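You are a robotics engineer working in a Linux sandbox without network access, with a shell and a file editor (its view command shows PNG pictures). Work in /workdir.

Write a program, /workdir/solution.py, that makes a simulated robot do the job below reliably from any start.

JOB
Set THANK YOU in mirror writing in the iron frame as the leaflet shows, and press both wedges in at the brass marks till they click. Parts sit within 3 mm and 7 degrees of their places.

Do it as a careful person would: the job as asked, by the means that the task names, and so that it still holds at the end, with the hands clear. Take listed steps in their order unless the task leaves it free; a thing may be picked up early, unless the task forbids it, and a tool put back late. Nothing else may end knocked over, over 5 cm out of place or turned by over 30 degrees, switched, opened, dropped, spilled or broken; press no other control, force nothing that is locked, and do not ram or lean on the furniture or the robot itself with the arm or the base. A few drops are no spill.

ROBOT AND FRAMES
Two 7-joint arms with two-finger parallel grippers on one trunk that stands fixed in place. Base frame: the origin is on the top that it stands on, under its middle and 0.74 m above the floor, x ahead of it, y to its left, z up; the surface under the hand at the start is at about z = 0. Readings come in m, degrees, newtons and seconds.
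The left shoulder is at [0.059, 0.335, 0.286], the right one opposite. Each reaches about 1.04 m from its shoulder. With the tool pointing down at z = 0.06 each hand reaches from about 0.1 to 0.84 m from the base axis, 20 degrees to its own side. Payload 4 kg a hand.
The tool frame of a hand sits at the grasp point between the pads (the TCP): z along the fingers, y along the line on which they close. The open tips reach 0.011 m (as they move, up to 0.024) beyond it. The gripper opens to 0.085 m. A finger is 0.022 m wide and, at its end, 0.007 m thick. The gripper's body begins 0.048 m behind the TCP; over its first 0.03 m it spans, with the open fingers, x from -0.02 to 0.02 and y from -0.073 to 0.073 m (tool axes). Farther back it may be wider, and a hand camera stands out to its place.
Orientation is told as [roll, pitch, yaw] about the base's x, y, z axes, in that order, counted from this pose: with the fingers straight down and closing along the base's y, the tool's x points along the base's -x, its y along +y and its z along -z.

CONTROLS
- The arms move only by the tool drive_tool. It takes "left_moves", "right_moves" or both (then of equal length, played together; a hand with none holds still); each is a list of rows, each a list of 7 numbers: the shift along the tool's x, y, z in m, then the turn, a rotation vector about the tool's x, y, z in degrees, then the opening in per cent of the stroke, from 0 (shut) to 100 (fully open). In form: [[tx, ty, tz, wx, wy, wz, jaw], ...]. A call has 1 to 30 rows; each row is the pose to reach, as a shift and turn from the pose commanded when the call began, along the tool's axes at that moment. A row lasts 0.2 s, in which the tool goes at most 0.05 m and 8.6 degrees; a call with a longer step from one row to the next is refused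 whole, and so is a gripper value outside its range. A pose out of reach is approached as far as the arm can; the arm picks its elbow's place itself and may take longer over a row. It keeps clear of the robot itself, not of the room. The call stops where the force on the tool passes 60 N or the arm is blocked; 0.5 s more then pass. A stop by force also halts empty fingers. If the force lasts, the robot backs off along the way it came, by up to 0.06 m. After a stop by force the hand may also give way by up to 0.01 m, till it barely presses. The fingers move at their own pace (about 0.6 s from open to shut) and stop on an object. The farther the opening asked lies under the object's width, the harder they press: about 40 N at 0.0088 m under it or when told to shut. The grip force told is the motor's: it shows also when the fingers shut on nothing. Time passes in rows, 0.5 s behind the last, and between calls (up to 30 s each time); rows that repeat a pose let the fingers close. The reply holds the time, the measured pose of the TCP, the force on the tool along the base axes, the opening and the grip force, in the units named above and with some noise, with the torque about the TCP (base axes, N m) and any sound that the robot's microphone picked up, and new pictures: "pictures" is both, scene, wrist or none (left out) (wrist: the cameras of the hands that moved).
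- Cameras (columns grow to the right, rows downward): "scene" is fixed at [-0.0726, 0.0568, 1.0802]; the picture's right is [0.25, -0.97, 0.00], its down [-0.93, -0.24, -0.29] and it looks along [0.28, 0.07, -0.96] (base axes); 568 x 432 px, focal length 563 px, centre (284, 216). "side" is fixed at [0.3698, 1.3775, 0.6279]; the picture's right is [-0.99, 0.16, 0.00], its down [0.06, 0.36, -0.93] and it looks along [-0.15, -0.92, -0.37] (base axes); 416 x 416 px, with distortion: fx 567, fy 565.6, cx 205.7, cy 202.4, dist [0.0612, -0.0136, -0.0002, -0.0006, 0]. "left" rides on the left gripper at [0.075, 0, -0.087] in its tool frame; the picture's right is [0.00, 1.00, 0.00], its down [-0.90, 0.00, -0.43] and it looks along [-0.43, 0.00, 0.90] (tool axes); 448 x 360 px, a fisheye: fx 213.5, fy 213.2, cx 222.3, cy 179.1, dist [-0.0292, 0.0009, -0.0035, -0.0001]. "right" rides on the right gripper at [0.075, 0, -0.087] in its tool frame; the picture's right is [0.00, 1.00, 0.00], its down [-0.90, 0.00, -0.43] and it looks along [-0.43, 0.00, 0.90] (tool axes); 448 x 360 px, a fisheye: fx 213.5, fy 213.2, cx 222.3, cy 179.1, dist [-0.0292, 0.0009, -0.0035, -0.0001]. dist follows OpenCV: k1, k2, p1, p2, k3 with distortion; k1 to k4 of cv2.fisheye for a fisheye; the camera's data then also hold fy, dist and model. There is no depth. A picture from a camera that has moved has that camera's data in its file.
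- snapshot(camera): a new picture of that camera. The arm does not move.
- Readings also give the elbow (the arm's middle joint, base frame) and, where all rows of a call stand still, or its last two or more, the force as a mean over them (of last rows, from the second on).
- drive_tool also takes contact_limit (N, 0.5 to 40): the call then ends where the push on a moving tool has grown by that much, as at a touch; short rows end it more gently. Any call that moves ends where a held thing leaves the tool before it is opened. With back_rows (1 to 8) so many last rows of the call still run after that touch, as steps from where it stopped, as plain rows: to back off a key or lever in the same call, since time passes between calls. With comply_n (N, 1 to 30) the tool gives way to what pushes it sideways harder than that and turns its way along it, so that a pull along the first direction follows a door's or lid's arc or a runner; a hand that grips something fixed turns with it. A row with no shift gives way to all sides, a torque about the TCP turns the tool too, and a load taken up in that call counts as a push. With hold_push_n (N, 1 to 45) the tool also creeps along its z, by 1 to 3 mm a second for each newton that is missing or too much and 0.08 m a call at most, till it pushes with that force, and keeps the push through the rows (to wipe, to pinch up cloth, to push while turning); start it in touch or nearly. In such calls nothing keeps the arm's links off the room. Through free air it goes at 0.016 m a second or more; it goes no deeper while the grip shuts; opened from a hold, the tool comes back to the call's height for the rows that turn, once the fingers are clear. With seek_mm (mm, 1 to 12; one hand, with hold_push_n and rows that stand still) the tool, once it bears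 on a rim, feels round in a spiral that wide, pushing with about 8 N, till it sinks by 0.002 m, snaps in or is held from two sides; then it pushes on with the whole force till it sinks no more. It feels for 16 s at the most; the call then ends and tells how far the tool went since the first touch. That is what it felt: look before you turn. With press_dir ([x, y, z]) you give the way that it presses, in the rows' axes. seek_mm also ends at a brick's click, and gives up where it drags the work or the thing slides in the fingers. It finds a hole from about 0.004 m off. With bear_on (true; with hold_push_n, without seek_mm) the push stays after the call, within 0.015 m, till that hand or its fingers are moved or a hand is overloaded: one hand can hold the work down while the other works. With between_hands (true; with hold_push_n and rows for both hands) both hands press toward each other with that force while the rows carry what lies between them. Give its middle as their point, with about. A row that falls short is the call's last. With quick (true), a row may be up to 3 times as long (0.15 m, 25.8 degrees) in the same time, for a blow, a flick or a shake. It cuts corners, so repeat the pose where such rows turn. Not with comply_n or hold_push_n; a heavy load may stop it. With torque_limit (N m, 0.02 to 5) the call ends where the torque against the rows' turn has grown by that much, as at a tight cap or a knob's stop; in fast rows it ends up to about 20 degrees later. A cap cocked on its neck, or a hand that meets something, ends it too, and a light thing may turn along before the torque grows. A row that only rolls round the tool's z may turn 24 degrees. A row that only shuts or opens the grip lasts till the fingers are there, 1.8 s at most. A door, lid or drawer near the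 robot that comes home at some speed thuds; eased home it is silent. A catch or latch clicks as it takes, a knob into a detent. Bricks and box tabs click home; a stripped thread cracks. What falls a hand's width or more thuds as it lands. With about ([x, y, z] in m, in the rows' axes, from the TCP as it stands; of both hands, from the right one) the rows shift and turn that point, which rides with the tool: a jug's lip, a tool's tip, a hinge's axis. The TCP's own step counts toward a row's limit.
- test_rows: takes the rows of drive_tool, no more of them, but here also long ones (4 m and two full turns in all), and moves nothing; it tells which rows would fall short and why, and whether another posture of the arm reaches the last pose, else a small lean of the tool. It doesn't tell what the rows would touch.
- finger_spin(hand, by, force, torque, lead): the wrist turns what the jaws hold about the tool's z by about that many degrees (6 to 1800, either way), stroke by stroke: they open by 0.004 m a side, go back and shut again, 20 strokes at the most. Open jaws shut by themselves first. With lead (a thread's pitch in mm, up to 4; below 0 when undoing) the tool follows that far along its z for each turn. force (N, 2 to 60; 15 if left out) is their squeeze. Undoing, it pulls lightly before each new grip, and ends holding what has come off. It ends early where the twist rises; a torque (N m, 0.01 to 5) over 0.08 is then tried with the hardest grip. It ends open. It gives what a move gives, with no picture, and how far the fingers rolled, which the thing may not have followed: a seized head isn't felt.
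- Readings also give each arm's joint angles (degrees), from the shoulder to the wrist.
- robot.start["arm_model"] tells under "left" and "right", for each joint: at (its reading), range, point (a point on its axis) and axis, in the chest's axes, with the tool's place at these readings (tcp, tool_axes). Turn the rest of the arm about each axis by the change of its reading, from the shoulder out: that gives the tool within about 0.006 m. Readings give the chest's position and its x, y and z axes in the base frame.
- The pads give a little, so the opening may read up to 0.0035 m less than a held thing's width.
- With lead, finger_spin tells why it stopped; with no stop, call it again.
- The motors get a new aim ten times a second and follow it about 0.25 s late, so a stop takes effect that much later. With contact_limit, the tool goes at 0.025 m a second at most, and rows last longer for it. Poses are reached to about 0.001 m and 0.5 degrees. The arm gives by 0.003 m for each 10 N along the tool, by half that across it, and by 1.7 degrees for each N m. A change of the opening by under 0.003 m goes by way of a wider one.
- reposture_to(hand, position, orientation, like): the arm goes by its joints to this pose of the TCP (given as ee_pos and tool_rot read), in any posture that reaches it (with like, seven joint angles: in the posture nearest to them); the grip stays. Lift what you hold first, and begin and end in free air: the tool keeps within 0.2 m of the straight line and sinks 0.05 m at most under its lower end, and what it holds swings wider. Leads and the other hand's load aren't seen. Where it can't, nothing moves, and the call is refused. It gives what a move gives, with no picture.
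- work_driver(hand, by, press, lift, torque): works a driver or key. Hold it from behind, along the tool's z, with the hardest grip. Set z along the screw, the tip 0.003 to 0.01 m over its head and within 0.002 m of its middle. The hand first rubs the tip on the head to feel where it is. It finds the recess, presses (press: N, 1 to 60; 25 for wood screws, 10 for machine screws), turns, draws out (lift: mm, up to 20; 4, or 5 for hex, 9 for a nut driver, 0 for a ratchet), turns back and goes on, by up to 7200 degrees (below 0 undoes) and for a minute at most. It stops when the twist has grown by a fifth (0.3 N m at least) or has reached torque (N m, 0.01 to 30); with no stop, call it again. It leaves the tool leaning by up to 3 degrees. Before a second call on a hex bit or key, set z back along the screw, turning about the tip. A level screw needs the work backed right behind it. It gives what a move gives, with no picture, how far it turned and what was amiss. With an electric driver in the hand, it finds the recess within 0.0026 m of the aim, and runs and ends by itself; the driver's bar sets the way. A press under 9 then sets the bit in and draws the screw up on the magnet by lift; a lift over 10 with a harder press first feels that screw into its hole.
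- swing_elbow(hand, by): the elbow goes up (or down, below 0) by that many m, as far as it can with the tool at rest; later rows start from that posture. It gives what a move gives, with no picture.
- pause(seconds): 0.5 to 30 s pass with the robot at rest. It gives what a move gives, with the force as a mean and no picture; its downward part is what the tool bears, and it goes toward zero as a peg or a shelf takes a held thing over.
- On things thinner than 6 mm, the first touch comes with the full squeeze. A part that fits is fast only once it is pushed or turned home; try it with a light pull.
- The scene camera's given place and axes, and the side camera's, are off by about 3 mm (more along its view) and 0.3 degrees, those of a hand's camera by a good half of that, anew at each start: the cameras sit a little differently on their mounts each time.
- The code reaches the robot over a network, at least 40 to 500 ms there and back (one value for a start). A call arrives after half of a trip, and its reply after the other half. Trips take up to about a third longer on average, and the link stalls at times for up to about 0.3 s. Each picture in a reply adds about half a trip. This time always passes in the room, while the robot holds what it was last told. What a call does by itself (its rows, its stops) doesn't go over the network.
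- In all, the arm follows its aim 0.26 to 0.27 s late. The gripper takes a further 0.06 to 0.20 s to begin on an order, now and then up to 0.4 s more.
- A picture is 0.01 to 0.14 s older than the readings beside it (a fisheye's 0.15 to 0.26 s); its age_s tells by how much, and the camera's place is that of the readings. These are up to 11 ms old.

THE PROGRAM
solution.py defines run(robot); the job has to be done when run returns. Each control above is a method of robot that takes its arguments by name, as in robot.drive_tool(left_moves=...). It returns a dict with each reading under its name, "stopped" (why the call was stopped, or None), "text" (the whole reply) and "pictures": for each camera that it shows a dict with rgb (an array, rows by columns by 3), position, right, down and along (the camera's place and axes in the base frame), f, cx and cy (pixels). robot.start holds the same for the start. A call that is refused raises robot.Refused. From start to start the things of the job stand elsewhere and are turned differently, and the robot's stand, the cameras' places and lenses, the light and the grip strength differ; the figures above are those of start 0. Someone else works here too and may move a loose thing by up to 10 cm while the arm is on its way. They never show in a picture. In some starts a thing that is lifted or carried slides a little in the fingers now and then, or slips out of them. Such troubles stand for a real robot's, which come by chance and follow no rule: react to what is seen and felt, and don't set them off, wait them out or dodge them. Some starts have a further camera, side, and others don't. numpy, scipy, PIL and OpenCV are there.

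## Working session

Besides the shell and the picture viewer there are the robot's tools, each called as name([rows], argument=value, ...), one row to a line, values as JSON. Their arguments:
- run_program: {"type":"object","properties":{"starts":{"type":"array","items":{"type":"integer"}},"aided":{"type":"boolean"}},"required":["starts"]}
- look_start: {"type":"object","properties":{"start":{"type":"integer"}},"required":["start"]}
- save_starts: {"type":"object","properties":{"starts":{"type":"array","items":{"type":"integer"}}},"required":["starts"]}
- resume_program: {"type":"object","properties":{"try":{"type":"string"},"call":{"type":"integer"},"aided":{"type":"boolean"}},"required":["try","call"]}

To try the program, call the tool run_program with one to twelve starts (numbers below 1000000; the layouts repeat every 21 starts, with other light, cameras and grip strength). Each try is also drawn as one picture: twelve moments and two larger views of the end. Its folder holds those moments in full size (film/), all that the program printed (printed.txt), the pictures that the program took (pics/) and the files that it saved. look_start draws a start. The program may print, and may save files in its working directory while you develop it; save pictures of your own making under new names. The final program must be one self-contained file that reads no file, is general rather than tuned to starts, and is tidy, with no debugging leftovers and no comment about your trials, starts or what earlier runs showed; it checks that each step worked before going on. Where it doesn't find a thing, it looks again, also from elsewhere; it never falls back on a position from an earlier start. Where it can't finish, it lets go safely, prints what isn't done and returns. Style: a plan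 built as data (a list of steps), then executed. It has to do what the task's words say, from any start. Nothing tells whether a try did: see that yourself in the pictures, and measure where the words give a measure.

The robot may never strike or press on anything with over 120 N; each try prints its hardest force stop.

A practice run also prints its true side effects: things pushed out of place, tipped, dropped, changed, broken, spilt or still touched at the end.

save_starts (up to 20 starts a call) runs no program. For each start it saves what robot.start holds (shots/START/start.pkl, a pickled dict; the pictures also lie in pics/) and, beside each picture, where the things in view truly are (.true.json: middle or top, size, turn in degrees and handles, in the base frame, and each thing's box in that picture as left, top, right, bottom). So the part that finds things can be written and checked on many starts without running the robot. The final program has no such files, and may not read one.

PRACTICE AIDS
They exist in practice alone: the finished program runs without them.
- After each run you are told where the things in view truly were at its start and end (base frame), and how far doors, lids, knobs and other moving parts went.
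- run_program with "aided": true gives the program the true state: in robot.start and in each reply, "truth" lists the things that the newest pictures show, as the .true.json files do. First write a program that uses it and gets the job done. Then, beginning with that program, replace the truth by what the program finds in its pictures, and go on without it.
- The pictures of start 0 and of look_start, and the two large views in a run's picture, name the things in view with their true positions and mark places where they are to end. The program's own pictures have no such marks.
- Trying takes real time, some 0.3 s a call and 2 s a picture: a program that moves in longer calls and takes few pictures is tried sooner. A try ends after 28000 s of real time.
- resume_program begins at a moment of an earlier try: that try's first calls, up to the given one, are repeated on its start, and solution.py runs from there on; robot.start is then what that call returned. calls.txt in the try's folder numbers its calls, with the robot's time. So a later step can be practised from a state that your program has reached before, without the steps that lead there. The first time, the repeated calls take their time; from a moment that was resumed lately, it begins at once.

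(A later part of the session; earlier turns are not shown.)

```bash
cd /workdir && wc -l src/*.py && cat src/i_job.py
```

```text
    85 src/a_geometry.py
   107 src/b_shapes.py
   229 src/c_pictures.py
   235 src/d_room.py
   220 src/e_arms.py
   306 src/f_parts.py
   134 src/g_grips.py
   411 src/h_shop.py
   367 src/i_job.py
  2094 total


# ---------------------------------------------------------------- the job

ROWS = (("K", "N", "A", "H", "T"), ("heart", "U", "O", "Y", "heart"))  # from the left, seen from the brass marks
ATTEMPTS, TROUBLES = 8, 40  # setbacks borne in one step, and in all
NUDGE = 2.0  # a push from the side, in N, that leaves the frame where it is


@dataclass(frozen=True)
class Step:
    """One part to be set, with the middle of its place in the frame's axes."""
    name: str
    x: float
    y: float
    depth: float  # how far down from its top the fingers may hold it
    action: str  # how it is put in
    finish: str = ""  # how it is pressed home

    def __str__(self):
        return f"{self.name} at {self.x / MM:.0f}, {self.y / MM:.0f} mm"


def build_plan():
    """The leaflet's steps in their order: a row, a bar, a row, a bar, the wedges."""
    plan, far = [], INNER[1]
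    for row, depth in zip(ROWS, (10 * MM, 6.5 * MM)):
        left = -INNER[0]
        for name in row:
            half = SHAPES[name].half
            action = "close_row" if left + 3 * half[0] > INNER[0] else "set_block"
            plan.append(Step(name, left + half[0], far - half[1], depth, action))
            left += 2 * half[0]
        far -= 2 * SHAPES[row[0]].half[1]
        plan.append(Step("bar", 0.0, far - SHAPES["bar"].half[1], 6 * MM, "set_bar", "press_bar"))
        far -= 2 * SHAPES["bar"].half[1]
    return plan + [Step("wedge", x, (far - INNER[1]) / 2, 9 * MM, "set_wedge", "press_wedge") for x in MARKS]


class Job:
    def __init__(self, robot, plan):
        self.shop, self.plan = Shop(robot), plan
        self.done = []  # the parts that are set, in the plan's order
        self.disturbed = False  # something may have knocked them

    def place_of(self, step):
        return self.shop.room.frame @ pose((step.x, step.y, FLOOR + SHAPES[step.name].half[2]))

    def along(self, x=0.0, y=0.0, z=0.0):
        """A shift in mm along the frame's axes."""
        return self.shop.room.frame[:3, :3] @ (x, y, z) * MM

    def offset(self, step, frame):
        """How far a pose is from a step's place, in mm along the frame's axes."""
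        return carry(inverse(self.place_of(step)), frame[:3, 3]) / MM

    def in_place(self, step, part):
        """Whether a part is set; in a row that is still open, the next block will push it to the left."""
        x, y, z = self.offset(step, part.pose)
        slack = 10 if step.action == "set_block" else 0
        return (part.name == step.name and -2.8 < x < 2.8 + slack and abs(y) < 2.5 and abs(z) < 2.5
                and turn_off(step.name, part.pose, self.place_of(step)) < 5)

    def loose(self):
        return [part for part in self.shop.parts if part not in self.done]

    # ---- fetching

    def choose(self, name):
        """The loose part to work on next in order to get one of this name upright."""
        shop = self.shop
        for look_again in (self.survey_anew, shop.search_type, None):
            loose = [part for part in self.loose() if kind_of(part.name) == kind_of(name)]
            known = [part for part in loose if part.plain or part.studied and part.tilt < 45]
            wanted = [part for part in known if part.name == name] or [part for part in loose if part not in known]
            if wanted:
                return min(wanted, key=lambda part: (part.name != name, part.studied and not part.upright,
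                                                     np.linalg.norm(shop.room.in_frame(part.place))))
            if look_again:
                look_again()
        raise Trouble(f"no {name} is to be found")

    def survey_anew(self):
        self.shop.parts = list(self.done)
        self.shop.survey(shift=0.03 * (self.shop.setbacks % 3 - 1))

    def move_out(self, part):
        """Brings a part to an open spot, and nearer to upright."""
        hold = self.shop.turning_hold(part)
        if hold is None:
            self.shop.distrust(part)
            raise Trouble(f"there is no way to grip the {kind_of(part.name)}")
        self.shop.take(part, hold)
        self.shop.put_down(hold.goal)

    def fetch(self, step):
        """Takes the part for a step, after turning it upright if need be; returns the pose it is to end in."""
        shop = self.shop
        for _ in range(16):
            part = self.choose(step.name)
            if part in self.strays():
                raise Trouble(f"a {kind_of(part.name)} lies loose in the frame")
            if not (part.plain or part.studied):
                shop.inspect(part)
                continue
            ways = symmetries(step.name) if part.upright and part.name == step.name else []
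            for same in (same for same in ways if (part.pose[:3, :3] @ same)[2, 2] > 0):
                tools = pose(rotation=same) @ setting_grips(step.name, step.depth)
                hold = shop.setting_hold(part, tools, self.place_of(step) @ pose(rotation=same.T))
                if hold:
                    shop.take(part, hold)
                    return hold.goal
            self.move_out(part)
        raise Trouble(f"the {step.name} does not come upright")

    # ---- setting

    def lag(self):
        """By how many mm the parts set last still stand to the right of and short of their places."""
        offsets = [(0, 0, 0)] + [self.offset(step, part.pose) for step, part in zip(self.plan, self.done)]
        return max(offsets[-1][0], 0), max(-min(y for _, y, _ in offsets[-5:]), 0)

    def lower(self, goal):
        """Brings the held part straight down to a pose, where it must meet nothing."""
        arm = self.shop.arm
        tool = goal @ inverse(arm.grip)
        arm.move(shifted(tool, (TYPE_TOP + 5 * MM + arm.load.shape.half[2] - goal[2, 3]) * Z))
        if arm.feel(tool, 3, step=3 * MM) and arm.pose[2, 3] > tool[2, 3] + 2 * MM:
            raise Trouble(f"the {arm.load.name} met something on its way down")

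    def nudge(self, x=0.0, y=0.0):
        """Moves the hand sideways by up to so many mm along the frame's axes, until it meets something."""
        arm = self.shop.arm
        arm.feel(shifted(arm.pose, self.along(x, y)), NUDGE, step=0.7 * MM)

    def sink(self, step, force, depth):
        """Moves the held part down until it meets this force; returns how many mm it is then over its place."""
        arm = self.shop.arm
        arm.feel(shifted(arm.pose, self.along(z=-depth)), force, step=1.5 * MM)
        return self.offset(step, arm.pose @ arm.grip)[2]

    def set_block(self, step, goal):
        """A block comes down clear of the others, and is slid to the back and to the left."""
        right, short = self.lag()
        self.shop.bring(goal, 40 * MM)
        self.lower(shifted(goal, self.along(4 + right, -2.5 - short, 2)))
        self.nudge(y=6 + short)
        self.nudge(x=-8 - right, y=-0.3)
        self.sink(step, 6, 7)
        return self.shop.let_go(2 * MM)

    def close_row(self, step, goal):
        """The last block pushes the row together from over the rim and goes down along its neighbour."""
        arm, (right, short) = self.shop.arm, self.lag()
        self.shop.bring(goal, 40 * MM)
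        self.lower(shifted(goal, self.along(4 + right, -1.5 - short, 14.5)))
        for lean in (0.8, 1.4, 0.2, 1.8):
            self.nudge(x=-10 - right)
            arm.move(shifted(arm.pose, self.along(x=-lean)))
            height = self.sink(step, 9, 20)
            if height < 5.5:
                arm.move(shifted(arm.pose, self.along(x=lean, z=1.5)))
                self.nudge(y=3 + short)
                return self.shop.let_go(2 * MM)
            arm.move(shifted(arm.pose, self.along(2 + lean, -0.7, 14.5 - height)))
        raise Trouble("the last block does not go into the row")

    def set_bar(self, step, goal):
        """The fingers have to stay over the row, so the bar goes in left end first and slips down the last bit."""
        shop, arm, place = self.shop, self.shop.arm, self.place_of(step)
        shop.bring(shifted(goal, self.along(y=-22)), 40 * MM)
        same, foot, low = inverse(place) @ goal, SHAPES["bar"].half * (-1, 0, -1), RIM - 5 * MM
        x, _, z = carry(same @ inverse(arm.grip), tip(arm.width) * Z) - foot
        dip = np.degrees(np.arcsin((TYPE_TOP + 1.5 * MM - low) / np.hypot(x, z)) - np.arctan2(z, x))
        dipped = place @ pose(foot + (low - FLOOR) * Z, turn(Y, -dip)) @ pose(-foot) @ same
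        self.lower(shifted(dipped, self.along(4, -4.5 - self.lag()[1] / 2)))
        self.nudge(y=9)
        self.nudge(x=-9, y=-0.3)
        return shop.let_go(2 * MM, 18 * MM)

    def set_wedge(self, step, goal):
        """A wedge is stood in the gap behind its brass mark."""
        self.shop.bring(goal, 40 * MM)
        self.lower(shifted(goal, self.along(y=-self.lag()[1] / 2, z=15)))
        if self.sink(step, 8, 19) > 9:
            raise Trouble("the wedge does not go into the gap")
        return self.shop.let_go(3 * MM, 30 * MM)

    def touch(self, x, y, height, force):
        """Comes down with the shut fingertips on something of about this height; returns where they stop."""
        shop = self.shop
        tools = np.array([shop.room.frame @ pose((x, y, height + tip(0)), hand_turn(yaw)) for yaw in (0, 180)])
        arm, tool = shop.handiest(tools)
        arm.set_fingers(0)
        shop.go(arm, shifted(tool, 25 * MM * Z))
        if not arm.feel(shifted(tool, 3 * MM * Z), force, step=3 * MM):
            arm.feel(shifted(tool, -6 * MM * Z), force, step=MM)
        return arm.pose[2, 3] - tip(0)

    def press_bar(self, step):
        """Presses the bar's right end down, and strokes it off the rim if it has caught there."""
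        top = FLOOR + 2 * SHAPES["bar"].half[2]
        for push in (2.5, 3.5, 4.5, 0):
            height, arm = self.touch(0.04, step.y - 7.5 * MM, top, 6), self.shop.arm
            if height < top + 2.5 * MM:
                return arm.move(lifted(arm.pose, 50 * MM))
            arm.follow([shifted(arm.pose, self.along(x, 0, -push)) for x in (0, 0, -1, -2, -3, -4, -5)])
            arm.move(lifted(arm.pose, 15 * MM))
        raise Trouble("the bar does not lie flat")

    def press_wedge(self, step):
        """Presses on a wedge, harder each time, until it has been heard to click."""
        shop = self.shop
        self.touch(step.x, step.y, FLOOR + 2 * SHAPES["wedge"].half[2], 8)
        for force in (15, 25, 40):
            if not shop.clicked:
                shop.arm.feel(shifted(shop.arm.pose, -15 * MM * Z), force, step=MM)
        shop.arm.move(lifted(shop.arm.pose, 50 * MM))
        if not shop.clicked:
            raise Trouble("the wedge has not clicked")

    # ---- checking

    def locate(self, step, part, view):
        """Notes where a view shows a part that is in the frame; tells whether it is in its place."""
        shop, place = self.shop, self.place_of(step)
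        shifts = (0, 5, 10) if kind_of(step.name) == "block" else (0,)
        readings = [shop.finder.refit(Part(step.name, shifted(place, self.along(x))), view, shop.others(part)) for x in shifts]
        seen = min(filter(None, readings), key=fit_of, default=None)
        if seen is None or seen.misfit > 0.35:
            return False
        part.name, part.pose = seen.name, seen.pose
        return self.in_place(step, part)

    def overlook(self):
        """A view of the frame from above."""
        shop = self.shop
        if not shop.aim(carry(shop.room.frame, RIM * Z), 0.19, (5, 15, 25)):
            raise Trouble("there is no way to look at the frame")
        view = shop.look()
        shop.follow_frame(view)
        return view

    def check(self, step, part):
        """Looks, if need be twice, whether a part that was just set is in its place."""
        shop = self.shop
        shop.arm.set_fingers(STROKE)
        view = shop.look()
        shop.follow_frame(view)
        if not (self.locate(step, part, view) or self.locate(step, part, self.overlook())
                or part.studied and self.in_place(step, part)):
            shop.distrust(part)
            raise Trouble(f"the {step.name} is not in its place")
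        self.done.append(part)

    def misplaced(self):
        """Looks at the blocks and wedges that are set, between which the bars lie in the shade;
        returns the numbers of the steps whose parts are not in their places."""
        numbers = [k for k, part in enumerate(self.done) if part.name != "bar"]
        for _ in range(2):
            if numbers:
                view = self.overlook()
                numbers = sorted(k for k in reversed(numbers) if not self.locate(self.plan[k], self.done[k], view))
        return numbers

    def strays(self):
        """The loose parts that lie in or on the frame."""
        space = slab(self.shop.room.frame, *np.outer(OUTER / MM - 3, (-1, 1)), (FLOOR / MM, 80))
        return [part for part in self.loose() if part.gap_to([space]) < 0]

    def clear_frame(self):
        """Takes out what lies loose in the frame, and sees whether the row under way has suffered."""
        shop = self.shop
        for _ in range(16):
            part = max(self.strays(), key=lambda part: shop.room.in_frame(part.place) @ (1, -1, 10), default=None)
            if part is None:
                break
            self.disturbed = True
            if part.studied:
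                self.move_out(part)
            else:
                shop.inspect(part)
        if self.disturbed:
            knocked = [k for k in self.misplaced() if all(kind_of(part.name) == "block" for part in self.done[k:])]
            self.disturbed = False
            if knocked:
                while len(self.done) > knocked[0]:
                    shop.distrust(self.done.pop())
                raise Trouble(f"the {self.plan[knocked[0]].name} has been knocked out of its place")

    def landed(self, step):
        """A loose part that has come to lie just where a step wants it, or None."""
        for part in self.strays():
            if not part.studied:
                self.shop.inspect(part)
        return next((part for part in self.strays() if self.in_place(step, part)), None)

    # ---- working through the plan

    def carry_out(self, step):
        part = self.landed(step)
        if part is None:
            self.clear_frame()
            part = getattr(self, step.action)(step, self.fetch(step))
        if step.finish:
            getattr(self, step.finish)(step)
        self.check(step, part)

    def recover(self):
        """After a trouble: puts down what the hand still holds, or looks for what it has lost."""
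        shop, arm = self.shop, self.shop.arm
        arm.rest()
        tool, lost = arm.pose, bool(arm.load) and arm.width < EMPTY
        if lost:
            arm.load = None
        self.disturbed |= bool(self.done) and np.linalg.norm(shop.room.in_frame(tool[:3, 3])[:2]) < 0.15
        if tool[2, 3] < 0.09:
            arm.move(lifted(tool, 0.1 - tool[2, 3]))
        if arm.load:
            shop.put_aside()
        elif lost:
            shop.search(tool[:3, 3], reach=0.18)

    def work(self):
        """Goes through the plan, trying a step anew after each trouble."""
        shop, troubles = self.shop, 0
        while len(self.done) < len(self.plan) and shop.setbacks < ATTEMPTS and troubles < TROUBLES:
            try:
                if shop.setbacks:
                    self.recover()
                if not shop.surveyed:
                    shop.find_frame()
                    shop.survey()
                self.carry_out(self.plan[len(self.done)])
                shop.setbacks = 0
            except (Trouble, shop.robot.Refused) as trouble:
                print(f"{self.plan[len(self.done)]}: {trouble}")
                shop.setbacks, troubles = shop.setbacks + 1, troubles + 1

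    def let_down(self):
        """Lets go safely of a part that is still held."""
        arm = self.shop.arm
        if arm.load:
            arm.feel(shifted(arm.pose, -arm.pose[2, 3] * Z), 3, step=8 * MM)
            self.shop.let_go(6 * MM)

    def report(self):
        for k in self.misplaced():
            print(f"not seen in its place: {self.plan[k]}")

    def end(self):
        """Frees the hands, looks the work over once more and tells what is not done."""
        shop = self.shop
        actions = [self.recover] * bool(shop.arm.load) + [self.let_down, self.report, lambda: shop.park(shop.arm)]
        for action in actions if shop.room else []:
            try:
                action()
            except (Trouble, shop.robot.Refused) as trouble:
                print(trouble)
        for step in self.plan[len(self.done):]:
            print(f"not done: {step}")


def run(robot):
    job = Job(robot, build_plan())
    job.work()
    job.end()
```

```bash
cd /workdir && cat src/h_shop.py
```

```text
# ---------------------------------------------------------------- handling the parts

TABLE = ((-0.46, 0.46), (-0.32, 0.3))


class Shop:
    """The two arms, and what is known of the room and the parts."""

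    def __init__(self, robot):
        self.robot, self.readings = robot, dict(robot.start)
        self.arms = [Arm(robot, self.readings, hand) for hand in HANDS]
        self.arm, self.parked = self.arms[0], []
        self.outlines = {arm: arm.outline() for arm in self.arms}  # where each arm waits while the other works
        self.room = self.finder = None
        self.parts, self.surveyed = [], False
        self.random, self.setbacks = np.random.default_rng(0), 0

    # ---- moving about

    def others(self, part):
        return [other for other in self.parts if other is not part]

    def things(self, arm, but=None):
        """All that stands on table and board for this arm to keep clear of."""
        idle, = (other for other in self.arms if other is not arm)
        unknown = [] if self.surveyed else [slab(self.room.table, (-600, 600), (-400, 400), (0, 40))]
        return self.room.fittings() + [part.box for part in self.others(but)] + unknown + self.outlines[idle]

    def obstacles(self, arm):
        return self.room.ground() + self.things(arm)

    def park(self, arm):
        """Raises an arm out of the way, turned as far from the work as the walls allow."""
        spots = poses_for(arm.hand, np.array([(swing, -8, 68, 0, 100, 0) for swing in range(-80, 81, 10)]))
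        x, y, _ = self.room.local(spots[:, :3, 3]).T
        free = (clearance(spots, hand_boxes(STROKE), self.room.upright()) >= FAR) & (y > -0.37) & (np.abs(x) < 0.5)
        self.arm = arm
        arm.travel(spots[np.argmax(np.hypot(x, y) * free)], self.obstacles(arm))
        self.parked.append(arm)
        self.outlines[arm] = arm.outline()

    def go(self, arm, goal):
        for other in self.arms:
            if other is not arm and other not in self.parked:
                self.park(other)
        self.arm, self.parked = arm, [other for other in self.parked if other is not arm]
        arm.travel(goal, self.obstacles(arm))

    def effort(self, arm, tools):
        """A rough cost, in degrees of joint travel, of bringing an arm to each tool pose."""
        travel = np.abs(joints_for(arm.hand, tools) - joints_for(arm.hand, arm.pose)).max(1)
        return travel + 5 * strain(arm.hand, tools) + 150 * (arm is not self.arm) + self.chance(len(travel))

    def handiest(self, tools):
        """The arm and the tool pose from among these that are the easiest to bring together."""
        costs = np.array([self.effort(arm, tools) + 1e4 * ~reachable(arm.hand, tools) for arm in self.arms])
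        which, k = np.unravel_index(costs.argmin(), costs.shape)
        return self.arms[which], tools[k]

    def chance(self, count):
        """Random costs that grow with each setback, so that a new attempt differs from the last."""
        return self.random.uniform(0, 120 * min(self.setbacks, 4), count)

    # ---- looking

    def look(self):
        view = self.arm.look()
        self.room.hide_leaflet(view)
        return view

    def widest(self, arm, tool, least):
        """How far the fingers can open at a pose, to be out of the camera's way."""
        return next((opening for opening in (STROKE, 60 * MM)
                     if clearance(tool, hand_boxes(opening), self.obstacles(arm))[0] > 6 * MM), least)

    def aim(self, point, distance, pitches, liking=lambda arm, tools, ways: 0, arms=None):
        """Brings a camera to a free spot at this distance from a point; tells whether there was one."""
        choices = []
        for arm in arms or self.arms:
            turns = np.array([hand_turn(yaw, pitch) for yaw in range(0, 360, 15) for pitch in pitches])
            ways = turns @ turn(Y, -14) @ -Z
            tools = np.array([pose(point + distance * way - rotation @ arm.lens, rotation)
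                              for way, rotation in zip(ways, turns)])
            free = reachable(arm.hand, tools) & (clearance(tools, hand_boxes(STROKE), self.obstacles(arm)) > 12 * MM)
            sights = [pose(point + share * distance * way) for way in ways for share in (0.25, 0.5, 0.75)]
            clear = clearance(sights, [(np.eye(4), np.full(3, 8 * MM))], self.room.upright()).reshape(-1, 3).min(1) > 0
            costs = self.effort(arm, tools) + liking(arm, tools, ways)
            choices += [(cost, arm, tool) for cost, tool in zip(costs[free & clear], tools[free & clear])]
        if choices:
            _, arm, tool = min(choices, key=lambda choice: choice[0])
            arm.asked = STROKE
            self.go(arm, tool)
        return bool(choices)

    def find_frame(self):
        """Finds the iron frame, draws both arms back and seats both hand cameras by the frame's rim."""
        guesses = [] if self.setbacks else frame_guesses(View(self.robot.start["pictures"]["scene"]))
        for _ in range(3):
            if guesses and guesses[0][0] > 0.05:
                break
            for arm in self.arms:
                arm.move(shifted(arm.pose, 0.05 * (Z - X)))
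                self.outlines[arm] = arm.outline()
            pictures = (self.robot.snapshot(camera=camera)["pictures"][camera] for camera in ("scene", *HANDS))
            guesses = sorted(guesses + [guess for picture in pictures for guess in frame_guesses(View(picture))],
                             key=lambda guess: -guess[0])
        if not guesses:
            raise Trouble("the iron frame is not to be seen")
        self.room = Room(guesses[0][1])
        self.finder = Finder(self.room)
        self.park(min(self.arms, key=lambda arm: np.linalg.norm(arm.pose[:3, 3] - SHOULDERS[arm.hand])))

    def calibrate(self, arm):
        """Looks at the frame from four sides; returns the frame's pose and the views."""
        views = []
        for spin, pitch in sorted(zip((-135, -45, 45, 135), (15, 0, 15, 0)),
                                  reverse=bool(joints_for(arm.hand, arm.pose)[0, 5] > 0)):
            if self.aim(self.room.at(0, 0, RIM), 0.17, [pitch],
                        lambda _, tools, ways: 10 * np.abs(joints_for(arm.hand, tools)[:, 5] - spin), [arm]):
                views.append(arm.look())
        starts = [self.room.frame @ pose((x * MM, y * MM, 0)) for x in (-8, 0, 8) for y in (-8, 0, 8)]
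        frame, mount, share = max((fit_rim(views, start) for start in starts), key=lambda fit: fit[2])
        if share < 0.3:
            raise Trouble(f"the {arm.hand} camera does not show the frame's rim")
        arm.mount = arm.mount @ mount
        return frame, [view.reseated(mount) for view in views]

    def follow_frame(self, view):
        """Notes where a view shows the frame, which is loose on its board."""
        frame, _, share = fit_rim([view], self.room.frame, play=0.01)
        if share > 0.3:
            self.room.frame = frame

    def sweep(self, points, arms=None):
        """Views from above of points on the table."""
        points, views = list(points), []
        while points:
            nearest = min(range(len(points)), key=lambda k: np.linalg.norm(points[k] - self.arm.pose[:3, 3]))
            if self.aim(points.pop(nearest), 0.25, (5, 15, 25), arms=arms):
                views.append(self.arm.look())
        return views

    def share_of(self, arm, points):
        """The points that lie better for this arm than for the other."""
        def awkward(one, point):
            return abs(np.linalg.norm(point[:2] - SHOULDERS[one.hand][:2]) - 0.38)
        return [point for point in points if min(self.arms, key=lambda one: awkward(one, point)) is arm]

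    def survey(self, shift=0.0):
        """Looks over the whole table and adds the parts that are not known yet."""
        points = [self.room.at(x + shift, y + shift, 0) for x in (-0.27, -0.09, 0.09, 0.27) for y in (-0.16, 0.09)]
        views, frames = [], []
        for arm in sorted(self.arms, key=lambda arm: arm in self.parked):
            if not self.surveyed:
                frame, close = self.calibrate(arm)
                frames.append(frame)
                self.room.table = self.room.frame = blend(frames[0], frame, 0.5)
                views += close
            views += self.sweep(self.share_of(arm, points), [arm])
        self.room.locate_leaflet(views)
        for view in views:
            self.room.hide_leaflet(view)
        self.parts += self.finder.discover(ColourMap(views, self.room, TABLE), views, self.parts)
        self.surveyed = True

    def search(self, place, reach=0.13):
        """Looks round a place for parts that are not known."""
        area = [np.clip((middle - reach, middle + reach), *limits) for middle, limits in zip(self.room.local(place), TABLE)]
        views = [self.look()] if self.aim(place * (1, 1, 0), 0.25, (5, 15, 25)) else []
        found = self.finder.discover(ColourMap(views, self.room, area), views, self.parts) if views else []
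        self.parts += found
        if not found and np.linalg.norm(self.room.in_frame(place)[:2]) < reach:
            self.search_type()

    def search_type(self):
        """Looks aslant over the frame from both sides for a part that lies on top of the type."""
        views, middle = [], carry(self.room.frame, TYPE_TOP * Z)
        for side in (self.room.frame[:3, 1], -self.room.frame[:3, 1]):
            if self.aim(middle, 0.18, (-30, 55), lambda arm, tools, ways: -1000 * ways @ side):
                views.append(self.look())
        for view in views:
            colours = ColourMap([view], self.room, np.outer(OUTER + 10 * MM, (-1, 1)), TYPE_TOP + 10 * MM)
            self.parts += self.finder.discover(colours, views, self.parts)

    def replace_part(self, part, new):
        self.parts = self.others(part) + ([new] if new else [])
        return new

    def distrust(self, part):
        """Has a part looked at anew before it is gripped."""
        self.replace_part(part, replace(part, studied=False, lead=0))

    def inspect(self, part):
        """Looks at a part from several sides until it is clear what it is and how it lies."""
        views, reading = [], None

        def variety(arm, tools, ways):
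            known = [unit(view.eye - part.place) for view in views]
            facing = 250 * ways @ reading.pose[:3, 2] if reading and kind_of(part.name) == "block" else 0
            return 500 * np.max([ways @ way for way in known], axis=0) - facing if known else 0

        while len(views) < 5 and self.aim(part.place, 0.165, (-25, -10, 15, 45, 60) if views else (-10, 15, 40), variety):
            views.append(self.look())
            if len(views) == 1:
                seen = self.finder.refit(part, views[0], self.others(part))
                if seen and seen.misfit > 5:
                    break
            else:
                reading = self.finder.read(kind_of(part.name), part.place, heading(part.pose[:, 0]), views,
                                           self.others(part), thorough=True)
                if reading and (reading.misfit > 0.6 or reading.misfit < 0.3 and reading.lead > 0.35):
                    break
        if reading is None or reading.misfit > 0.45:
            self.replace_part(part, None)
            self.search(part.place)
            raise Trouble(f"the {kind_of(part.name)} is not as it was seen")
        return self.replace_part(part, replace(reading, studied=True))

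    # ---- taking and putting

    def setting_hold(self, part, tools, goal):
        """A hold from among these that takes a part straight to its goal, or None."""
        choices, width = [], 2 * part.shape.half[1]
        for arm, gap in itertools.product(self.arms, (6 * MM, 3 * MM)):
            room = leeway(arm.hand, part.pose @ tools, width, gap, hover_height(part.pose, part.shape),
                          self.room, self.things(arm))
            costs = (self.effort(arm, part.pose @ tools) + self.effort(arm, goal @ tools) / 2
                     + 100 * np.maximum(5 - room / MM, 0))
            good = (room > 1.5 * MM) & reachable(arm.hand, goal @ tools) & reachable(arm.hand, lifted(goal @ tools, 0.06))
            choices += [(costs[k], Hold(arm, tools[k], width, gap, goal)) for k in np.flatnonzero(good)]
        return min(choices, key=lambda choice: choice[0], default=(0, None))[1]

    def free_spots(self, part):
        """Open places on the board or the table, the handiest first."""
        points = plane(self.room.table, np.arange(-0.36, 0.37, 0.015), np.arange(-0.26, 0.09, 0.015)).reshape(-1, 3)
        spots = np.array([pose(point + self.room.level(point) * Z, self.room.table[:3, :3]) for point in points])
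        x, y, _ = np.abs(self.room.local(points) - (*np.mean(BOARD, axis=1) * MM, 0)).T
        edge = np.abs(np.maximum(x - np.ptp(BOARD[0]) / 2 * MM, y - np.ptp(BOARD[1]) / 2 * MM))
        things = self.room.fittings() + [other.box for other in self.others(part)]
        room = clearance(spots, [slab(np.eye(4), (-30, 30), (-30, 30), (0, 60))], things)
        from_part, from_frame = (np.linalg.norm(points - place, axis=1) for place in (part.place, self.room.frame[:3, 3]))
        costs = from_part / 2 + from_frame - 8 * room
        costs[(room < 2 * MM) | (edge < 28 * MM)] = np.inf
        chosen = []
        while len(chosen) < 45 and costs.min() < np.inf:
            chosen.append(spots[costs.argmin()])
            costs[np.linalg.norm(points - points[costs.argmin()], axis=1) < 40 * MM] = np.inf
        return chosen

    def resting_goal(self, part, hold, rest, spots, onward):
        """A pose on an open spot in which this hold can leave a part resting so, fit for an onward grip; or None."""
        arm, choices = hold.arm, []
        things = self.things(arm, but=part)
        for rank, spot in enumerate(spots):
            goals = np.array([spot @ standing(part.shape, turn(Z, yaw) @ rest) for yaw in range(0, 360, 15)])
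            height = hover_height(goals[0], part.shape)

            def cost(width, tools):
                room = leeway(arm.hand, tools, width, 6 * MM, height, self.room, things)
                return np.where(room > 3.9 * MM, 3 * strain(arm.hand, tools), np.inf)

            tools = goals @ hold.tool
            costs = cost(hold.width, tools)
            costs[clearance(goals, [(np.eye(4), part.shape.half)], things) < 20 * MM] = np.inf
            costs[[any(self.room.level(corner) != spot[2, 3] for corner in box_corners(goal, part.shape.half + 6 * MM))
                   for goal in goals]] = np.inf
            if onward and costs.min() < np.inf:
                costs += np.min([np.max([cost(width, goals @ tool) for tool in group], axis=0) for width, group in onward], axis=0)
            costs += np.abs(joints_for(arm.hand, tools) - joints_for(arm.hand, part.pose @ hold.tool)).max(1)
            costs += 10 * rank + self.chance(len(costs))
            choices += [(costs.min(), goals[costs.argmin()])] * int(costs.min() < np.inf)
            if len(choices) == 3:
                break
        return min(choices, key=lambda choice: choice[0], default=(0, None))[1]

    def turning_holds(self, part, skew):
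        """The holds that can lift a part and leave it on one of its faces: score, hold and that way of resting."""
        height, choices = hover_height(part.pose, part.shape), []
        for (width, tools, firmness), arm, gap in itertools.product(all_grips(part), self.arms, (6 * MM, 3 * MM)):
            gap += np.median(part.shape.half) * np.sin(np.radians(abs(skew)))
            coming = skewed(part.pose @ tools, width, skew)
            room = leeway(arm.hand, coming, width, gap, height, self.room, self.things(arm))
            if room.max() <= 0:
                continue
            worth = firmness + 0.2 * np.minimum(room / MM, 5) - self.effort(arm, coming) / 800 - slant(coming)
            for rest in REST_TURNS:
                good = room > 0
                good[good] = workable(part.shape, rest, tools[good], width)
                scores = worth - slant(pose(rotation=rest) @ tools) - 1.3 * flips_left(part.name, rest) - abs(skew) / 20
                choices += [(scores[k], Hold(arm, tools[k], width, gap, skew=skew), rest)
                            for k in best_by_turn(tools, scores, good)]
        return choices

    def turning_hold(self, part):
        """A hold that brings a part to an open spot, as near to upright as it can; or None."""
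        spots = self.free_spots(part)
        for skews in ([0], [-12, 12, -22, 22, -30, 30]):
            choices = [choice for skew in skews for choice in self.turning_holds(part, skew)]
            for _, hold, rest in sorted(choices, key=lambda choice: -choice[0])[:30]:
                hold.goal = self.resting_goal(part, hold, rest, spots, next_grips(part.name, rest))
                if hold.goal is not None:
                    return hold
        return None

    def approach(self, part, hold):
        """Hovers over a part and looks once more; returns the part as it is now seen."""
        hover = lifted(hold.coming_to(part), hover_height(part.pose, part.shape))
        hold.arm.asked = self.widest(hold.arm, hover, hold.width + 2 * hold.gap)
        self.go(hold.arm, hover)
        view = self.look()
        seen = self.finder.refit(part, view, self.others(part))
        if seen is None:
            return part
        if seen.misfit > 0.35 or apart(seen.pose, part.pose)[0] > 4 * MM or apart(seen.pose, part.pose)[1] > 8:
            self.replace_part(part, None)
            self.search(part.place)
            raise Trouble(f"the {kind_of(part.name)} has moved")
        if not part.studied:
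            anew = self.finder.read(kind_of(part.name), seen.place, heading(seen.pose[:, 0]), seen.views, self.others(part))
            if anew and (differ(part, anew) or not anew.plain):
                self.replace_part(part, anew)
                raise Trouble(f"the {kind_of(part.name)} looks different from near by")
        return self.replace_part(part, seen)

    def take(self, part, hold):
        """Grips a part and lifts it."""
        part, arm = self.approach(part, hold), hold.arm
        tool, height = hold.coming_to(part), hover_height(part.pose, part.shape)
        arm.asked = hold.width + 2 * hold.gap
        arm.move(lifted(tool, height - 25 * MM))
        blocked = arm.feel(lifted(tool, 5 * MM), 4, step=5 * MM) or arm.feel(tool, 4, step=2.5 * MM)
        if blocked and apart(arm.pose, tool)[0] > 2 * MM:
            self.distrust(part)
            arm.move(lifted(tool, height))
            raise Trouble(f"the fingers met something over the {kind_of(part.name)}")
        arm.set_fingers(0)
        if not -4 * MM < arm.width - hold.width < (1.5 + abs(hold.skew) / 3) * MM:
            missed = arm.width
            self.distrust(part)
            arm.set_fingers(max(missed, hold.width) + 2 * hold.gap)
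            arm.move(lifted(tool, height))
            raise Trouble(f"the fingers shut to {missed / MM:.0f} mm on the {kind_of(part.name)}")
        self.replace_part(part, None)
        arm.load, arm.grip, self.readings["sounds"] = part, inverse(hold.tool), ""
        arm.grip[[0, 2], 3] = carry(inverse(arm.pose), part.place)[[0, 2]]
        arm.move(lifted(arm.pose, height))

    @property
    def clicked(self):
        """Whether a click has been heard since the last part was taken."""
        return any(word in self.readings["sounds"] for word in ("snap", "click"))

    def check_grip(self):
        """Looks at the held part and notes if it has slid in the fingers."""
        arm, view = self.arm, self.look()
        tool, shape = arm.pose, arm.load.shape
        patches = self.finder.patches([view], shape, tool @ arm.grip, self.parts, margin=12 * MM)
        if arm.width < EMPTY:
            raise Trouble(f"the {kind_of(arm.load.name)} has slipped out of the fingers")
        if not patches:
            return
        scale = np.degrees(MM / shape.radius)

        def placed(values):
            return tool @ pose(arm.grip[:3, 3] + (values[0] * MM, 0, values[1] * MM), turn(Y, values[2] * scale) @ arm.grip[:3, :3])

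        seen = descend(patches, shape, placed, 3, COARSE + SHARP, prior=0.05)
        distance, angle = apart(seen, tool @ arm.grip)
        if (distance > 3.5 * MM or angle > 3) and misfit(patches, shape, seen) < 0.6 * misfit(patches, shape, tool @ arm.grip):
            arm.grip = inverse(tool) @ seen

    def bring(self, goal, height):
        """Carries the held part to a height over a pose."""
        self.go(self.arm, shifted(goal @ inverse(self.arm.grip), height * Z))
        self.check_grip()

    def let_go(self, gap, height=55 * MM):
        """Opens the fingers and draws them up; returns the part where it was left."""
        arm = self.arm
        part, arm.load = Part(arm.load.name, arm.pose @ arm.grip), None
        self.parts.append(part)
        arm.set_fingers(max(2 * np.abs(arm.grip[1, :3]) @ part.shape.half, arm.width) + 2 * gap)
        arm.follow([lifted(arm.pose, rise) for rise in (3 * MM, 7 * MM, 13 * MM, (13 * MM + height) / 2, height)])
        return part

    def put_down(self, goal):
        """Stands the held part on an open spot and looks how it came to rest."""
        arm, height = self.arm, hover_height(goal, self.arm.load.shape)
        self.bring(goal, 45 * MM)
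        tool = goal @ inverse(arm.grip)
        arm.move(shifted(tool, 30 * MM * Z))
        if not arm.feel(shifted(tool, 4 * MM * Z), 3, step=5 * MM):
            arm.feel(shifted(tool, -5 * MM * Z), 2, step=MM)
        part = self.let_go(6 * MM, height)
        arm.set_fingers(self.widest(arm, arm.pose, arm.asked))
        seen = self.finder.read(kind_of(part.name), part.place, heading(part.pose[:, 0]), [self.look()], self.others(part))
        self.replace_part(part, seen if seen and seen.plain else part)

    def put_aside(self):
        """Puts the held part down on an open spot, turned as little as can be."""
        arm = self.arm
        part = replace(arm.load, pose=arm.pose @ arm.grip)
        hold, spots = Hold(arm, inverse(arm.grip), arm.width, 0), self.free_spots(part)
        for rest in sorted(REST_TURNS, key=lambda rest: -rest[2] @ part.pose[2, :3])[:2]:
            for onward in (next_grips(part.name, rest), []):
                goal = self.resting_goal(part, hold, rest, spots, onward)
                if goal is not None:
                    return self.put_down(goal)
        raise Trouble(f"there is no room to put the {kind_of(part.name)} down")
```

```bash
cd /workdir && cat src/e_arms.py && cat dev/trace_.py
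```

```text
# ---------------------------------------------------------------- the arms

SHOULDERS = {"left": np.array([0.06, 0.33, 0.2857]), "right": np.array([0.06, -0.33, 0.2857])}
SIDES = {"left": 1, "right": -1}
UPPER_ARM, FOREARM, WRIST = 0.4208, 0.3143, 0.3093
STROKE, EMPTY = 85 * MM, 4 * MM  # the widest opening, and one in which there can be no part


class Trouble(Exception):
    """A move did not go as it should."""


def tip(opening):
    """How far the fingertips reach beyond the TCP."""
    return np.sqrt(0.0575 ** 2 - (opening / 2 - 0.0057) ** 2) - 0.033


def finger_boxes(opening):
    inside, end, boxes = opening / 2 / MM, tip(opening) / MM, []
    for side in (np.eye(4), pose(rotation=turn(Z, 180))):
        back = side @ pose(np.array([0, inside + 10.5, end - 6]) * MM, turn(X, 25))
        link = side @ pose(np.array([0, inside + 25.5, end - 51]) * MM, turn(X, 39.5 - 1.08 * inside))
        boxes += [slab(side, (-11, 11), (inside, inside + 6), (end - 40, end)),
                  slab(back, (-11.5, 11.5), (-9, 0), (-46, 0)), slab(link, (-20, 20), (-25, 9), (-57, 8))]
    return boxes


def hand_boxes(opening):
    """Fingers, body, camera and wrist in the tool's axes, the bulky ones with a margin."""
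    return finger_boxes(opening) + [slab(np.eye(4), *extent) for extent in (
        ((-24, 24), (-46, 46), (-95, -47)), ((-61, 45), (-44, 44), (-135, -73)), ((40, 106), (-30, 30), (-135, -73)),
        ((-46, 86), (-50, 50), (-190, -135)), ((-52, 52), (-60, 60), (-360, -190)))]


def joints_for(hand, poses):
    """Swing, lift, elbow and the three wrist angles that give these poses with the elbow at its highest."""
    poses = np.reshape(poses, (-1, 4, 4))
    x, y, z = (poses[:, :3, 3] - WRIST * poses[:, :3, 2] - SHOULDERS[hand]).T
    elbow = np.arccos(np.clip((x * x + y * y + z * z - UPPER_ARM ** 2 - FOREARM ** 2) / (2 * UPPER_ARM * FOREARM), -1, 1))
    swing = np.arctan2(y, x)
    lift = np.arctan2(np.hypot(x, y), z) - np.arctan2(FOREARM * np.sin(elbow), UPPER_ARM + FOREARM * np.cos(elbow))
    rest = Rotation.from_euler("ZY", np.column_stack([swing, lift + elbow])).inv().as_matrix() @ poses[:, :3, :3]
    return np.degrees(np.column_stack([swing, lift, elbow, np.arctan2(rest[:, 1, 2], rest[:, 0, 2]),
                                       np.arccos(np.clip(rest[:, 2, 2], -1, 1)), np.arctan2(-rest[:, 2, 1], rest[:, 2, 0])]))


def poses_for(hand, joints):
    upper = Rotation.from_euler("ZY", joints[:, :2], degrees=True)
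    lower = upper * Rotation.from_euler("Y", joints[:, 2:3], degrees=True)
    tool = lower * Rotation.from_euler("ZYZ", joints[:, 3:] + (0, 0, 180), degrees=True)
    places = SHOULDERS[hand] + UPPER_ARM * upper.apply(Z) + FOREARM * lower.apply(Z) + WRIST * tool.apply(Z)
    return np.array([pose(*both) for both in zip(places, tool.as_matrix())])


def reachable(hand, poses):
    joints = joints_for(hand, poses) * (SIDES[hand], 1, 1, 1, 1, 1)
    return ((joints > (-84, -60, 15, -110, 12, -162)) & (joints < (140, 100, 141, 110, 112, 162))).all(1)


def strain(hand, poses):
    """By how many degrees the joints are out of their easy range in each pose."""
    easy = (15 * SIDES[hand], 30, 95, 0, 60, 0)
    return np.maximum(np.abs(joints_for(hand, poses) - easy) - (80, 35, 35, 60, 38, 140), 0).sum(1)


def paced(path, step=0.04, angle=7.5):
    """Poses picked from a fine path, one for each row, easing in and out."""
    lengths = np.cumsum([0] + [np.max(np.array(apart(a, b)) / (step, angle)) for a, b in zip(path, path[1:])])
    count = int(np.ceil(lengths[-1] + 1)) + (lengths[-1] > 0.7)
    speeds = np.minimum(1, 0.5 * np.minimum(np.arange(count) + 1, np.arange(count, 0, -1)))
    spots = np.interp(np.cumsum(speeds) / speeds.sum() * lengths[-1], lengths, np.arange(len(path)))
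    starts = np.minimum(spots.astype(int), len(path) - 2)
    return [blend(path[k], path[k + 1], spot - k) for k, spot in zip(starts, spots)]


class Arm:
    """One arm with its gripper and camera. Both arms share one dict of the newest readings."""

    def __init__(self, robot, readings, hand):
        self.robot, self.readings, self.hand = robot, readings, hand
        self.asked = min(self.width, STROKE)
        self.lens = carry(inverse(self.pose), readings["pictures"][hand]["position"])
        self.mount = np.eye(4)
        self.load, self.grip = None, None
        self.twist = 15.0  # of the upper arm, as little as it could last be made

    def note(self, reply):
        """Takes in a reply's readings; what was heard adds up until a part is taken."""
        self.readings.update(reply, sounds=f"{self.readings.get('sounds', '')} {reply.get('heard', '')}".strip())

    def reading(self, name):
        return np.array(self.readings[f"{self.hand}_{name}"], float)

    @property
    def pose(self):
        rotation = Rotation.from_euler("xyz", self.reading("tool_rot"), degrees=True).as_matrix()
        return pose(self.reading("ee_pos"), rotation @ FINGERS_DOWN)

    @property
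    def width(self):
        return float(self.reading("width"))

    def boxes(self):
        """The hand and what it holds, in the tool's axes."""
        return hand_boxes(self.width) + [(self.grip, self.load.shape.half)] if self.load else hand_boxes(self.asked)

    def outline(self):
        """The whole arm as boxes in the room."""
        tool = self.pose
        boxes = [(tool @ frame, half) for frame, half in self.boxes()]
        joints = [SHOULDERS[self.hand], self.reading("elbow"), carry(tool, -WRIST * Z)]
        for a, b in zip(joints, joints[1:]):
            along = unit(b - a)
            side = unit(np.cross(Z + 0.01 * X, along))
            boxes.append((pose((a + b) / 2, np.column_stack([side, np.cross(along, side), along])),
                          np.array([0.07, 0.055, np.linalg.norm(b - a) / 2 + 0.05])))
        return boxes

    def play(self, poses, **options):
        """Drives through poses, one to a row; returns why the arm stopped early, if it did."""
        start = self.pose
        for first in range(0, len(poses), 30):
            batch = poses[first:first + 30]
            steps = [inverse(start) @ goal for goal in batch]
            rows = [np.concatenate([step[:3, 3], turn_vector(step[:3, :3]), [100 * self.asked / STROKE]]).tolist()
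                    for step in steps]
            self.note(self.robot.drive_tool(**{f"{self.hand}_moves": rows}, **options))
            if self.load and self.width < EMPTY:
                raise Trouble(f"the {kind_of(self.load.name)} has slipped out of the fingers")
            if self.readings["stopped"]:
                break
            start = batch[-1]
        return self.readings["stopped"]

    def follow(self, poses):
        stopped = self.play(poses)
        distance, angle = apart(self.pose, poses[-1])
        if stopped or distance > 0.012 or angle > 4:
            raise Trouble(f"the {self.hand} hand did not get to its goal ({stopped or 'it fell short'})")

    def move(self, goal, step=0.03):
        self.follow(paced([self.pose, goal], step))

    def feel(self, goal, force, step=2 * MM):
        """Moves straight toward a pose until the hand meets this force; tells whether it did."""
        start = self.pose
        count = int(np.clip(np.ceil(np.max(np.array(apart(start, goal)) / (step, 3))), 1, 30))
        return bool(self.play([blend(start, goal, k / count) for k in range(1, count + 1)], contact_limit=force))

    def set_fingers(self, opening):
        self.asked = float(np.clip(opening, 0, STROKE))
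        self.play([self.pose])

    def crossings(self, start, goal):
        """Two ways between poses: with the joints turning evenly, and the same with the TCP on a straight line."""
        first, last = joints_for(self.hand, [start, goal])
        if abs(first[5]) > 150:
            spin = self.reading("joint angles")[6] * SIDES[self.hand]
            first[5] = spin + wrap(first[5] - spin)
        even = poses_for(self.hand, np.linspace(first, last, int(np.abs(last - first).max() / 2) + 4))
        straight = even.copy()
        straight[:, :3, 3] = np.linspace(start[:3, 3], goal[:3, 3], len(even))
        smooth_enough = np.abs(np.diff(joints_for(self.hand, straight), axis=0)).max() < 6
        return [straight, even] if smooth_enough and reachable(self.hand, straight[1:]).all() else [even]

    def route(self, start, goal, obstacles):
        """The legs of a way between poses (up, across and down) that keeps clear of the obstacles, or None."""
        boxes, choices = self.boxes(), []
        ends = np.minimum(clearance([start, goal], boxes, obstacles) - 2 * MM, 5 * MM)
        for height in min(start[2, 3], goal[2, 3]) + np.array([0, 0.03, 0.06, 0.1, 0.15, 0.22, 0.3]):
            up, over = (shifted(end, Z * max(height - end[2, 3], 0)) for end in (start, goal))
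            rising, sinking = ([blend(a, b, k / 8) for k in range(9)] for a, b in ((start, up), (over, goal)))
            if not reachable(self.hand, over)[0] or any(
                    clearance(leg, boxes, obstacles).min() < least for leg, least in zip((rising, sinking), ends)):
                break
            for across in self.crossings(up, over):
                room = clearance(across, boxes, obstacles).min()
                legs = [rising] * int(height > start[2, 3]) + [across] + [sinking] * int(height > goal[2, 3])
                if room > 15 * MM:
                    return legs
                if room > max(ends.min(), -MM):
                    choices.append((room - height / 50, legs))
        return max(choices, key=lambda choice: choice[0], default=(0, None))[1]

    def detour(self, goal, obstacles):
        """The legs of a way to a pose by way of a halt in free air, or None."""
        halts = np.array([pose(SHOULDERS[self.hand] * (1, 1, 0) + turn(Z, swing) @ (radius, 0, height), hand_turn(swing + spin))
                          for swing, radius, height, spin in itertools.product(
                              range(-75, 76, 25), (0.26, 0.38, 0.5), (0.13, 0.25, 0.38), (70, 125, 180, 235, 290))])
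        halts = halts[reachable(self.hand, halts) & (clearance(halts, self.boxes(), obstacles) > 20 * MM)]
        ends = joints_for(self.hand, [self.pose, goal])
        lengths = np.linalg.norm(joints_for(self.hand, halts)[:, None] - ends, axis=-1).sum(1)
        for halt in halts[np.argsort(lengths)][:40]:
            first = self.route(self.pose, halt, obstacles)
            second = first and self.route(halt, goal, obstacles)
            if second:
                return first + second
        return None

    def travel(self, goal, obstacles):
        if abs(self.reading("joint angles")[2]) > self.twist + 10:
            self.note(self.robot.swing_elbow(hand=self.hand, by=0.3))
            self.twist = np.clip(abs(self.reading("joint angles")[2]), 15, 35)
        legs = self.route(self.pose, goal, obstacles) or self.detour(goal, obstacles)
        if legs is None:
            raise Trouble(f"there is no clear way for the {self.hand} hand")
        self.follow([row for leg in legs for row in paced(leg)])

    def rest(self, seconds=0.5):
        self.note(self.robot.pause(seconds=seconds))

    def look(self):
        self.rest()
        picture = self.robot.snapshot(camera=self.hand)["pictures"][self.hand]
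        tool = self.pose
        hidden = [box_corners(tool @ frame, half) for frame, half in finger_boxes(self.width)]
        hidden.append(box_corners(*slab(tool, (-20, 20), (-75, 75), (-100, -58))))
        return View({**picture, "position": carry(tool, self.lens)}, self.mount, hidden)
"""dev wrapper: logs every call, keeps all views and the shop's state for offline study"""
import sys,time,pickle,functools,traceback,types; sys.path.insert(0,'/workdir/dev')
import numpy as np
import core as C
from core import *
out=None; RD={}; VIEWS=[]; JOB=[]; T0=time.time(); STATES=[]
def P(*a): print(f"{RD.get('time_s',0):6.1f}",*a,file=out,flush=True)
def loc(p): return np.round(JOB[0].shop.room.local(np.asarray(p))*1e3,1).tolist() if JOB and JOB[0].shop.room else np.round(p,3).tolist()
def fmt(x):
    if isinstance(x,Part): return f"<{x.name} {loc(x.place)} yaw{heading((inverse(JOB[0].shop.room.frame)@x.pose)[:,0]):.1f} t{x.tilt:.0f}{'' if x.flat else ' lean'} m{x.misfit:.2f} l{x.lead:.2f}>"
    if isinstance(x,Hold): return f"<{x.arm.hand} w{x.width*1e3:.0f} g{x.gap*1e3:.0f} a{np.round(x.tool[:3,2],2).tolist()} p{np.round(x.tool[:3,3]*1e3).tolist()} ->{fmt(x.goal)}>"
    if isinstance(x,np.ndarray) and x.shape==(4,4): return f"{loc(x[:3,3])}"
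    if isinstance(x,np.ndarray) and x.shape==(3,): return f"{loc(x)}"
    if isinstance(x,Step): return str(x)
    if isinstance(x,Arm): return x.hand
    if isinstance(x,View): return f"v{x.number}"
    if isinstance(x,(list,tuple)): return '['+' '.join(map(fmt,x))+']' if len(x)<20 else '[..]'
    if isinstance(x,float): return f'{x:.4g}'
    return str(x)[:60] if not isinstance(x,np.ndarray) else '[arr]'
def wrap_(cls,name,show=None,before=False):
    f=getattr(cls,name)
    @functools.wraps(f)
    def g(self,*a,**k):
        t=time.time()
        if before: P('>',name,*map(fmt,a if show is None else [a[i] for i in show if i<len(a)]))
        r=f(self,*a,**k)
        if not before or r is not None: P(' ',name,*([] if before else map(fmt,a if show is None else [a[i] for i in show if i<len(a)])),'=',fmt(r),f'({time.time()-t:.1f}s)')
        return r
    setattr(cls,name,g)
class Bot:
    def __init__(s,r): s.r=r; s.start=r.start; s.Refused=r.Refused; s.n=0; s.quiet=False
    def __getattr__(s,name):
        def call(**k):
            L=getattr(s.r,name)(**k); s.n+=1; RD.update(L)
            if L.get('time_s',0)>CFG.get('cap',1600): raise Guard('time')
            if name not in('snapshot','pause'):
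                h=k.get('hand') or ('left' if 'left_moves' in k else 'right')
                ex={q:v for q,v in L.items() if q not in s.start and 'stopped in' not in q and 'allow' not in q and 'mean' not in q and q not in('truth','pictures')}
                rows=k.get(h+'_moves',[]); st=L['stopped'] or ''
                st='TOUCH'+st[14:17] if 'as much as was asked' in st else st
                F=np.round(JOB[0].shop.room.frame[:3,:3].T@L[h+'_force'],1).tolist() if JOB and JOB[0].shop.room else ''
                P(f"    #{s.n} {name[:5]} {h[0]} n{len(rows)} c{k.get('contact_limit','')} {loc(L[h+'_ee_pos'])} w{L[h+'_width']*1e3:.1f} F{F}",st,ex or '')
            elif L.get('heard'): P('    heard',L['heard'])
            return L
        return call
_init=View.__init__
def init(self,picture,mount=np.eye(4),hidden=()):
    _init(self,picture,mount,hidden); self.number=len(VIEWS)
    VIEWS.append(dict(pic=picture,view=self,mount=mount,hidden=hidden,truth=RD.get('truth'),t=RD.get('time_s')))
View.__init__=init
_ji=Job.__init__
def ji(self,robot,plan): JOB[:]=[self]; _ji(self,robot,plan)
Job.__init__=ji
for n in ('inspect','search','search_type','take','put_down','park','survey'): wrap_(Shop,n,before=True)
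wrap_(Shop,'setting_hold',[0]); wrap_(Shop,'turning_hold',[0]); wrap_(Shop,'let_go',[]); wrap_(Arm,'look',[])
wrap_(Finder,'discover',[]); wrap_(Job,'carry_out',before=True); wrap_(Job,'recover',before=True); wrap_(Job,'misplaced'); wrap_(Job,'touch'); wrap_(Job,'sink',[]); wrap_(Job,'lag')
_read=Finder.read; _disc=Finder.discover; IN=[0]
def read(self,kind,place,yaw,views,known,thorough=False):
    t=time.time(); r=_read(self,kind,place,yaw,views,known,thorough)
    if not IN[0]: P('  read',kind,'thorough' if thorough else '',[v.number for v in views][-5:],fmt(r),f'({time.time()-t:.1f}s)')
    return r
def disc(self,*a):
    IN[0]=1
    try: return _disc(self,*a)
    finally: IN[0]=0
Finder.read=read; Finder.discover=disc
_cg=Shop.check_grip
def cg(self):
    g=self.arm.grip.copy(); r=_cg(self); h=self.arm.grip; STATES.append(('grip',len(VIEWS)-1,self.arm.load and self.arm.load.name,self.arm.pose,g,h))
    P('  grip',np.round((h-g)[:3,3]*1e3,1).tolist(),np.round(turn_vector(h[:3,:3]@g[:3,:3].T),1).tolist()); return r
Shop.check_grip=cg
_lk=Arm.look
def lk(self):
    v=_lk(self); VIEWS[v.number]['parts']=[(p.name,p.pose.copy()) for p in JOB[0].shop.parts]; return v
Arm.look=lk
_rf=Finder.refit; QUIET=[0]
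def rf(self,part,view,known):
    r=_rf(self,part,view,known)
    if not QUIET[0]: P('  refit',f'v{view.number}',fmt(r))
    return r
Finder.refit=rf
_lo=Job.locate
def lo(self,step,part,view):
    QUIET[0]=1; seen=[]; old=Finder.refit
    def spy(s,*a): r=old(s,*a); seen.append(r and round(r.misfit,2)); return r
    Finder.refit=spy
    try: r=_lo(self,step,part,view)
    finally: QUIET[0]=0; Finder.refit=old
    P('  locate',step.name,f'v{view.number}',self.offset(step,part.pose).round(1).tolist(),f'{turn_off(step.name,part.pose,self.place_of(step)):.1f}',seen,r,'frame',loc(self.shop.room.frame[:3,3])[:2]); return r
Job.locate=lo
class Guard(BaseException): pass
import os,json
CFG=json.load(open('/workdir/dev/cfg.json'))
_co=Job.carry_out
def co(self,step):
    s=self.shop; keep=[(p,p.views) for p in s.parts]; r=s.robot
    for p in s.parts: p.views=[]
    s.robot=None
    for a in s.arms: a.robot=None
    rd=dict(s.readings); s.readings.pop('pictures',None)
    pickle.dump(self,open(f'state_{len(self.done)}_{r.n}.pkl','wb'))
    s.readings.update(rd); s.robot=r
    for a in s.arms: a.robot=r
    for p,v in keep: p.views=v
    if len(self.done)>=CFG.get('until',99): raise Guard('until')
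    return _co(self,step)
Job.carry_out=co
def run(robot):
    global out,T0
    out=open('dev.txt','w'); T0=time.time(); VIEWS.clear(); STATES.clear(); RD.clear(); JOB.clear(); count=[0]
    def say(*a):
        P('!!',*a); print(f"{RD.get('time_s',0):.0f}",*a); count[0]+=1
        if count[0]>=CFG.get('troubles',10) and 'not done' not in str(a[0]): raise Guard('troubles')
    C.print=say; bot=Bot(robot)
    try:
        if robot.start['time_s']>1:
            job=pickle.load(open(CFG['state'],'rb')); JOB[:]=[job]; job.shop.robot=bot; bot.n=int(CFG['state'][:-4].split('_')[-1])
            for a in job.shop.arms: a.robot=bot
            job.shop.readings.update(robot.start); job.plan=build_plan()
            job.work(); job.end()
        else: C.run(bot)
    except BaseException: P(traceback.format_exc()); print(traceback.format_exc()[-300:])
    s=JOB[0].shop
    for d in VIEWS: del d['view']
    pickle.dump(dict(views=VIEWS,states=STATES,frame=s.room and s.room.table,leaflet=s.room and s.room.leaflet),open('log.pkl','wb'))
    print('real',round(time.time()-T0),'views',len(VIEWS))
```

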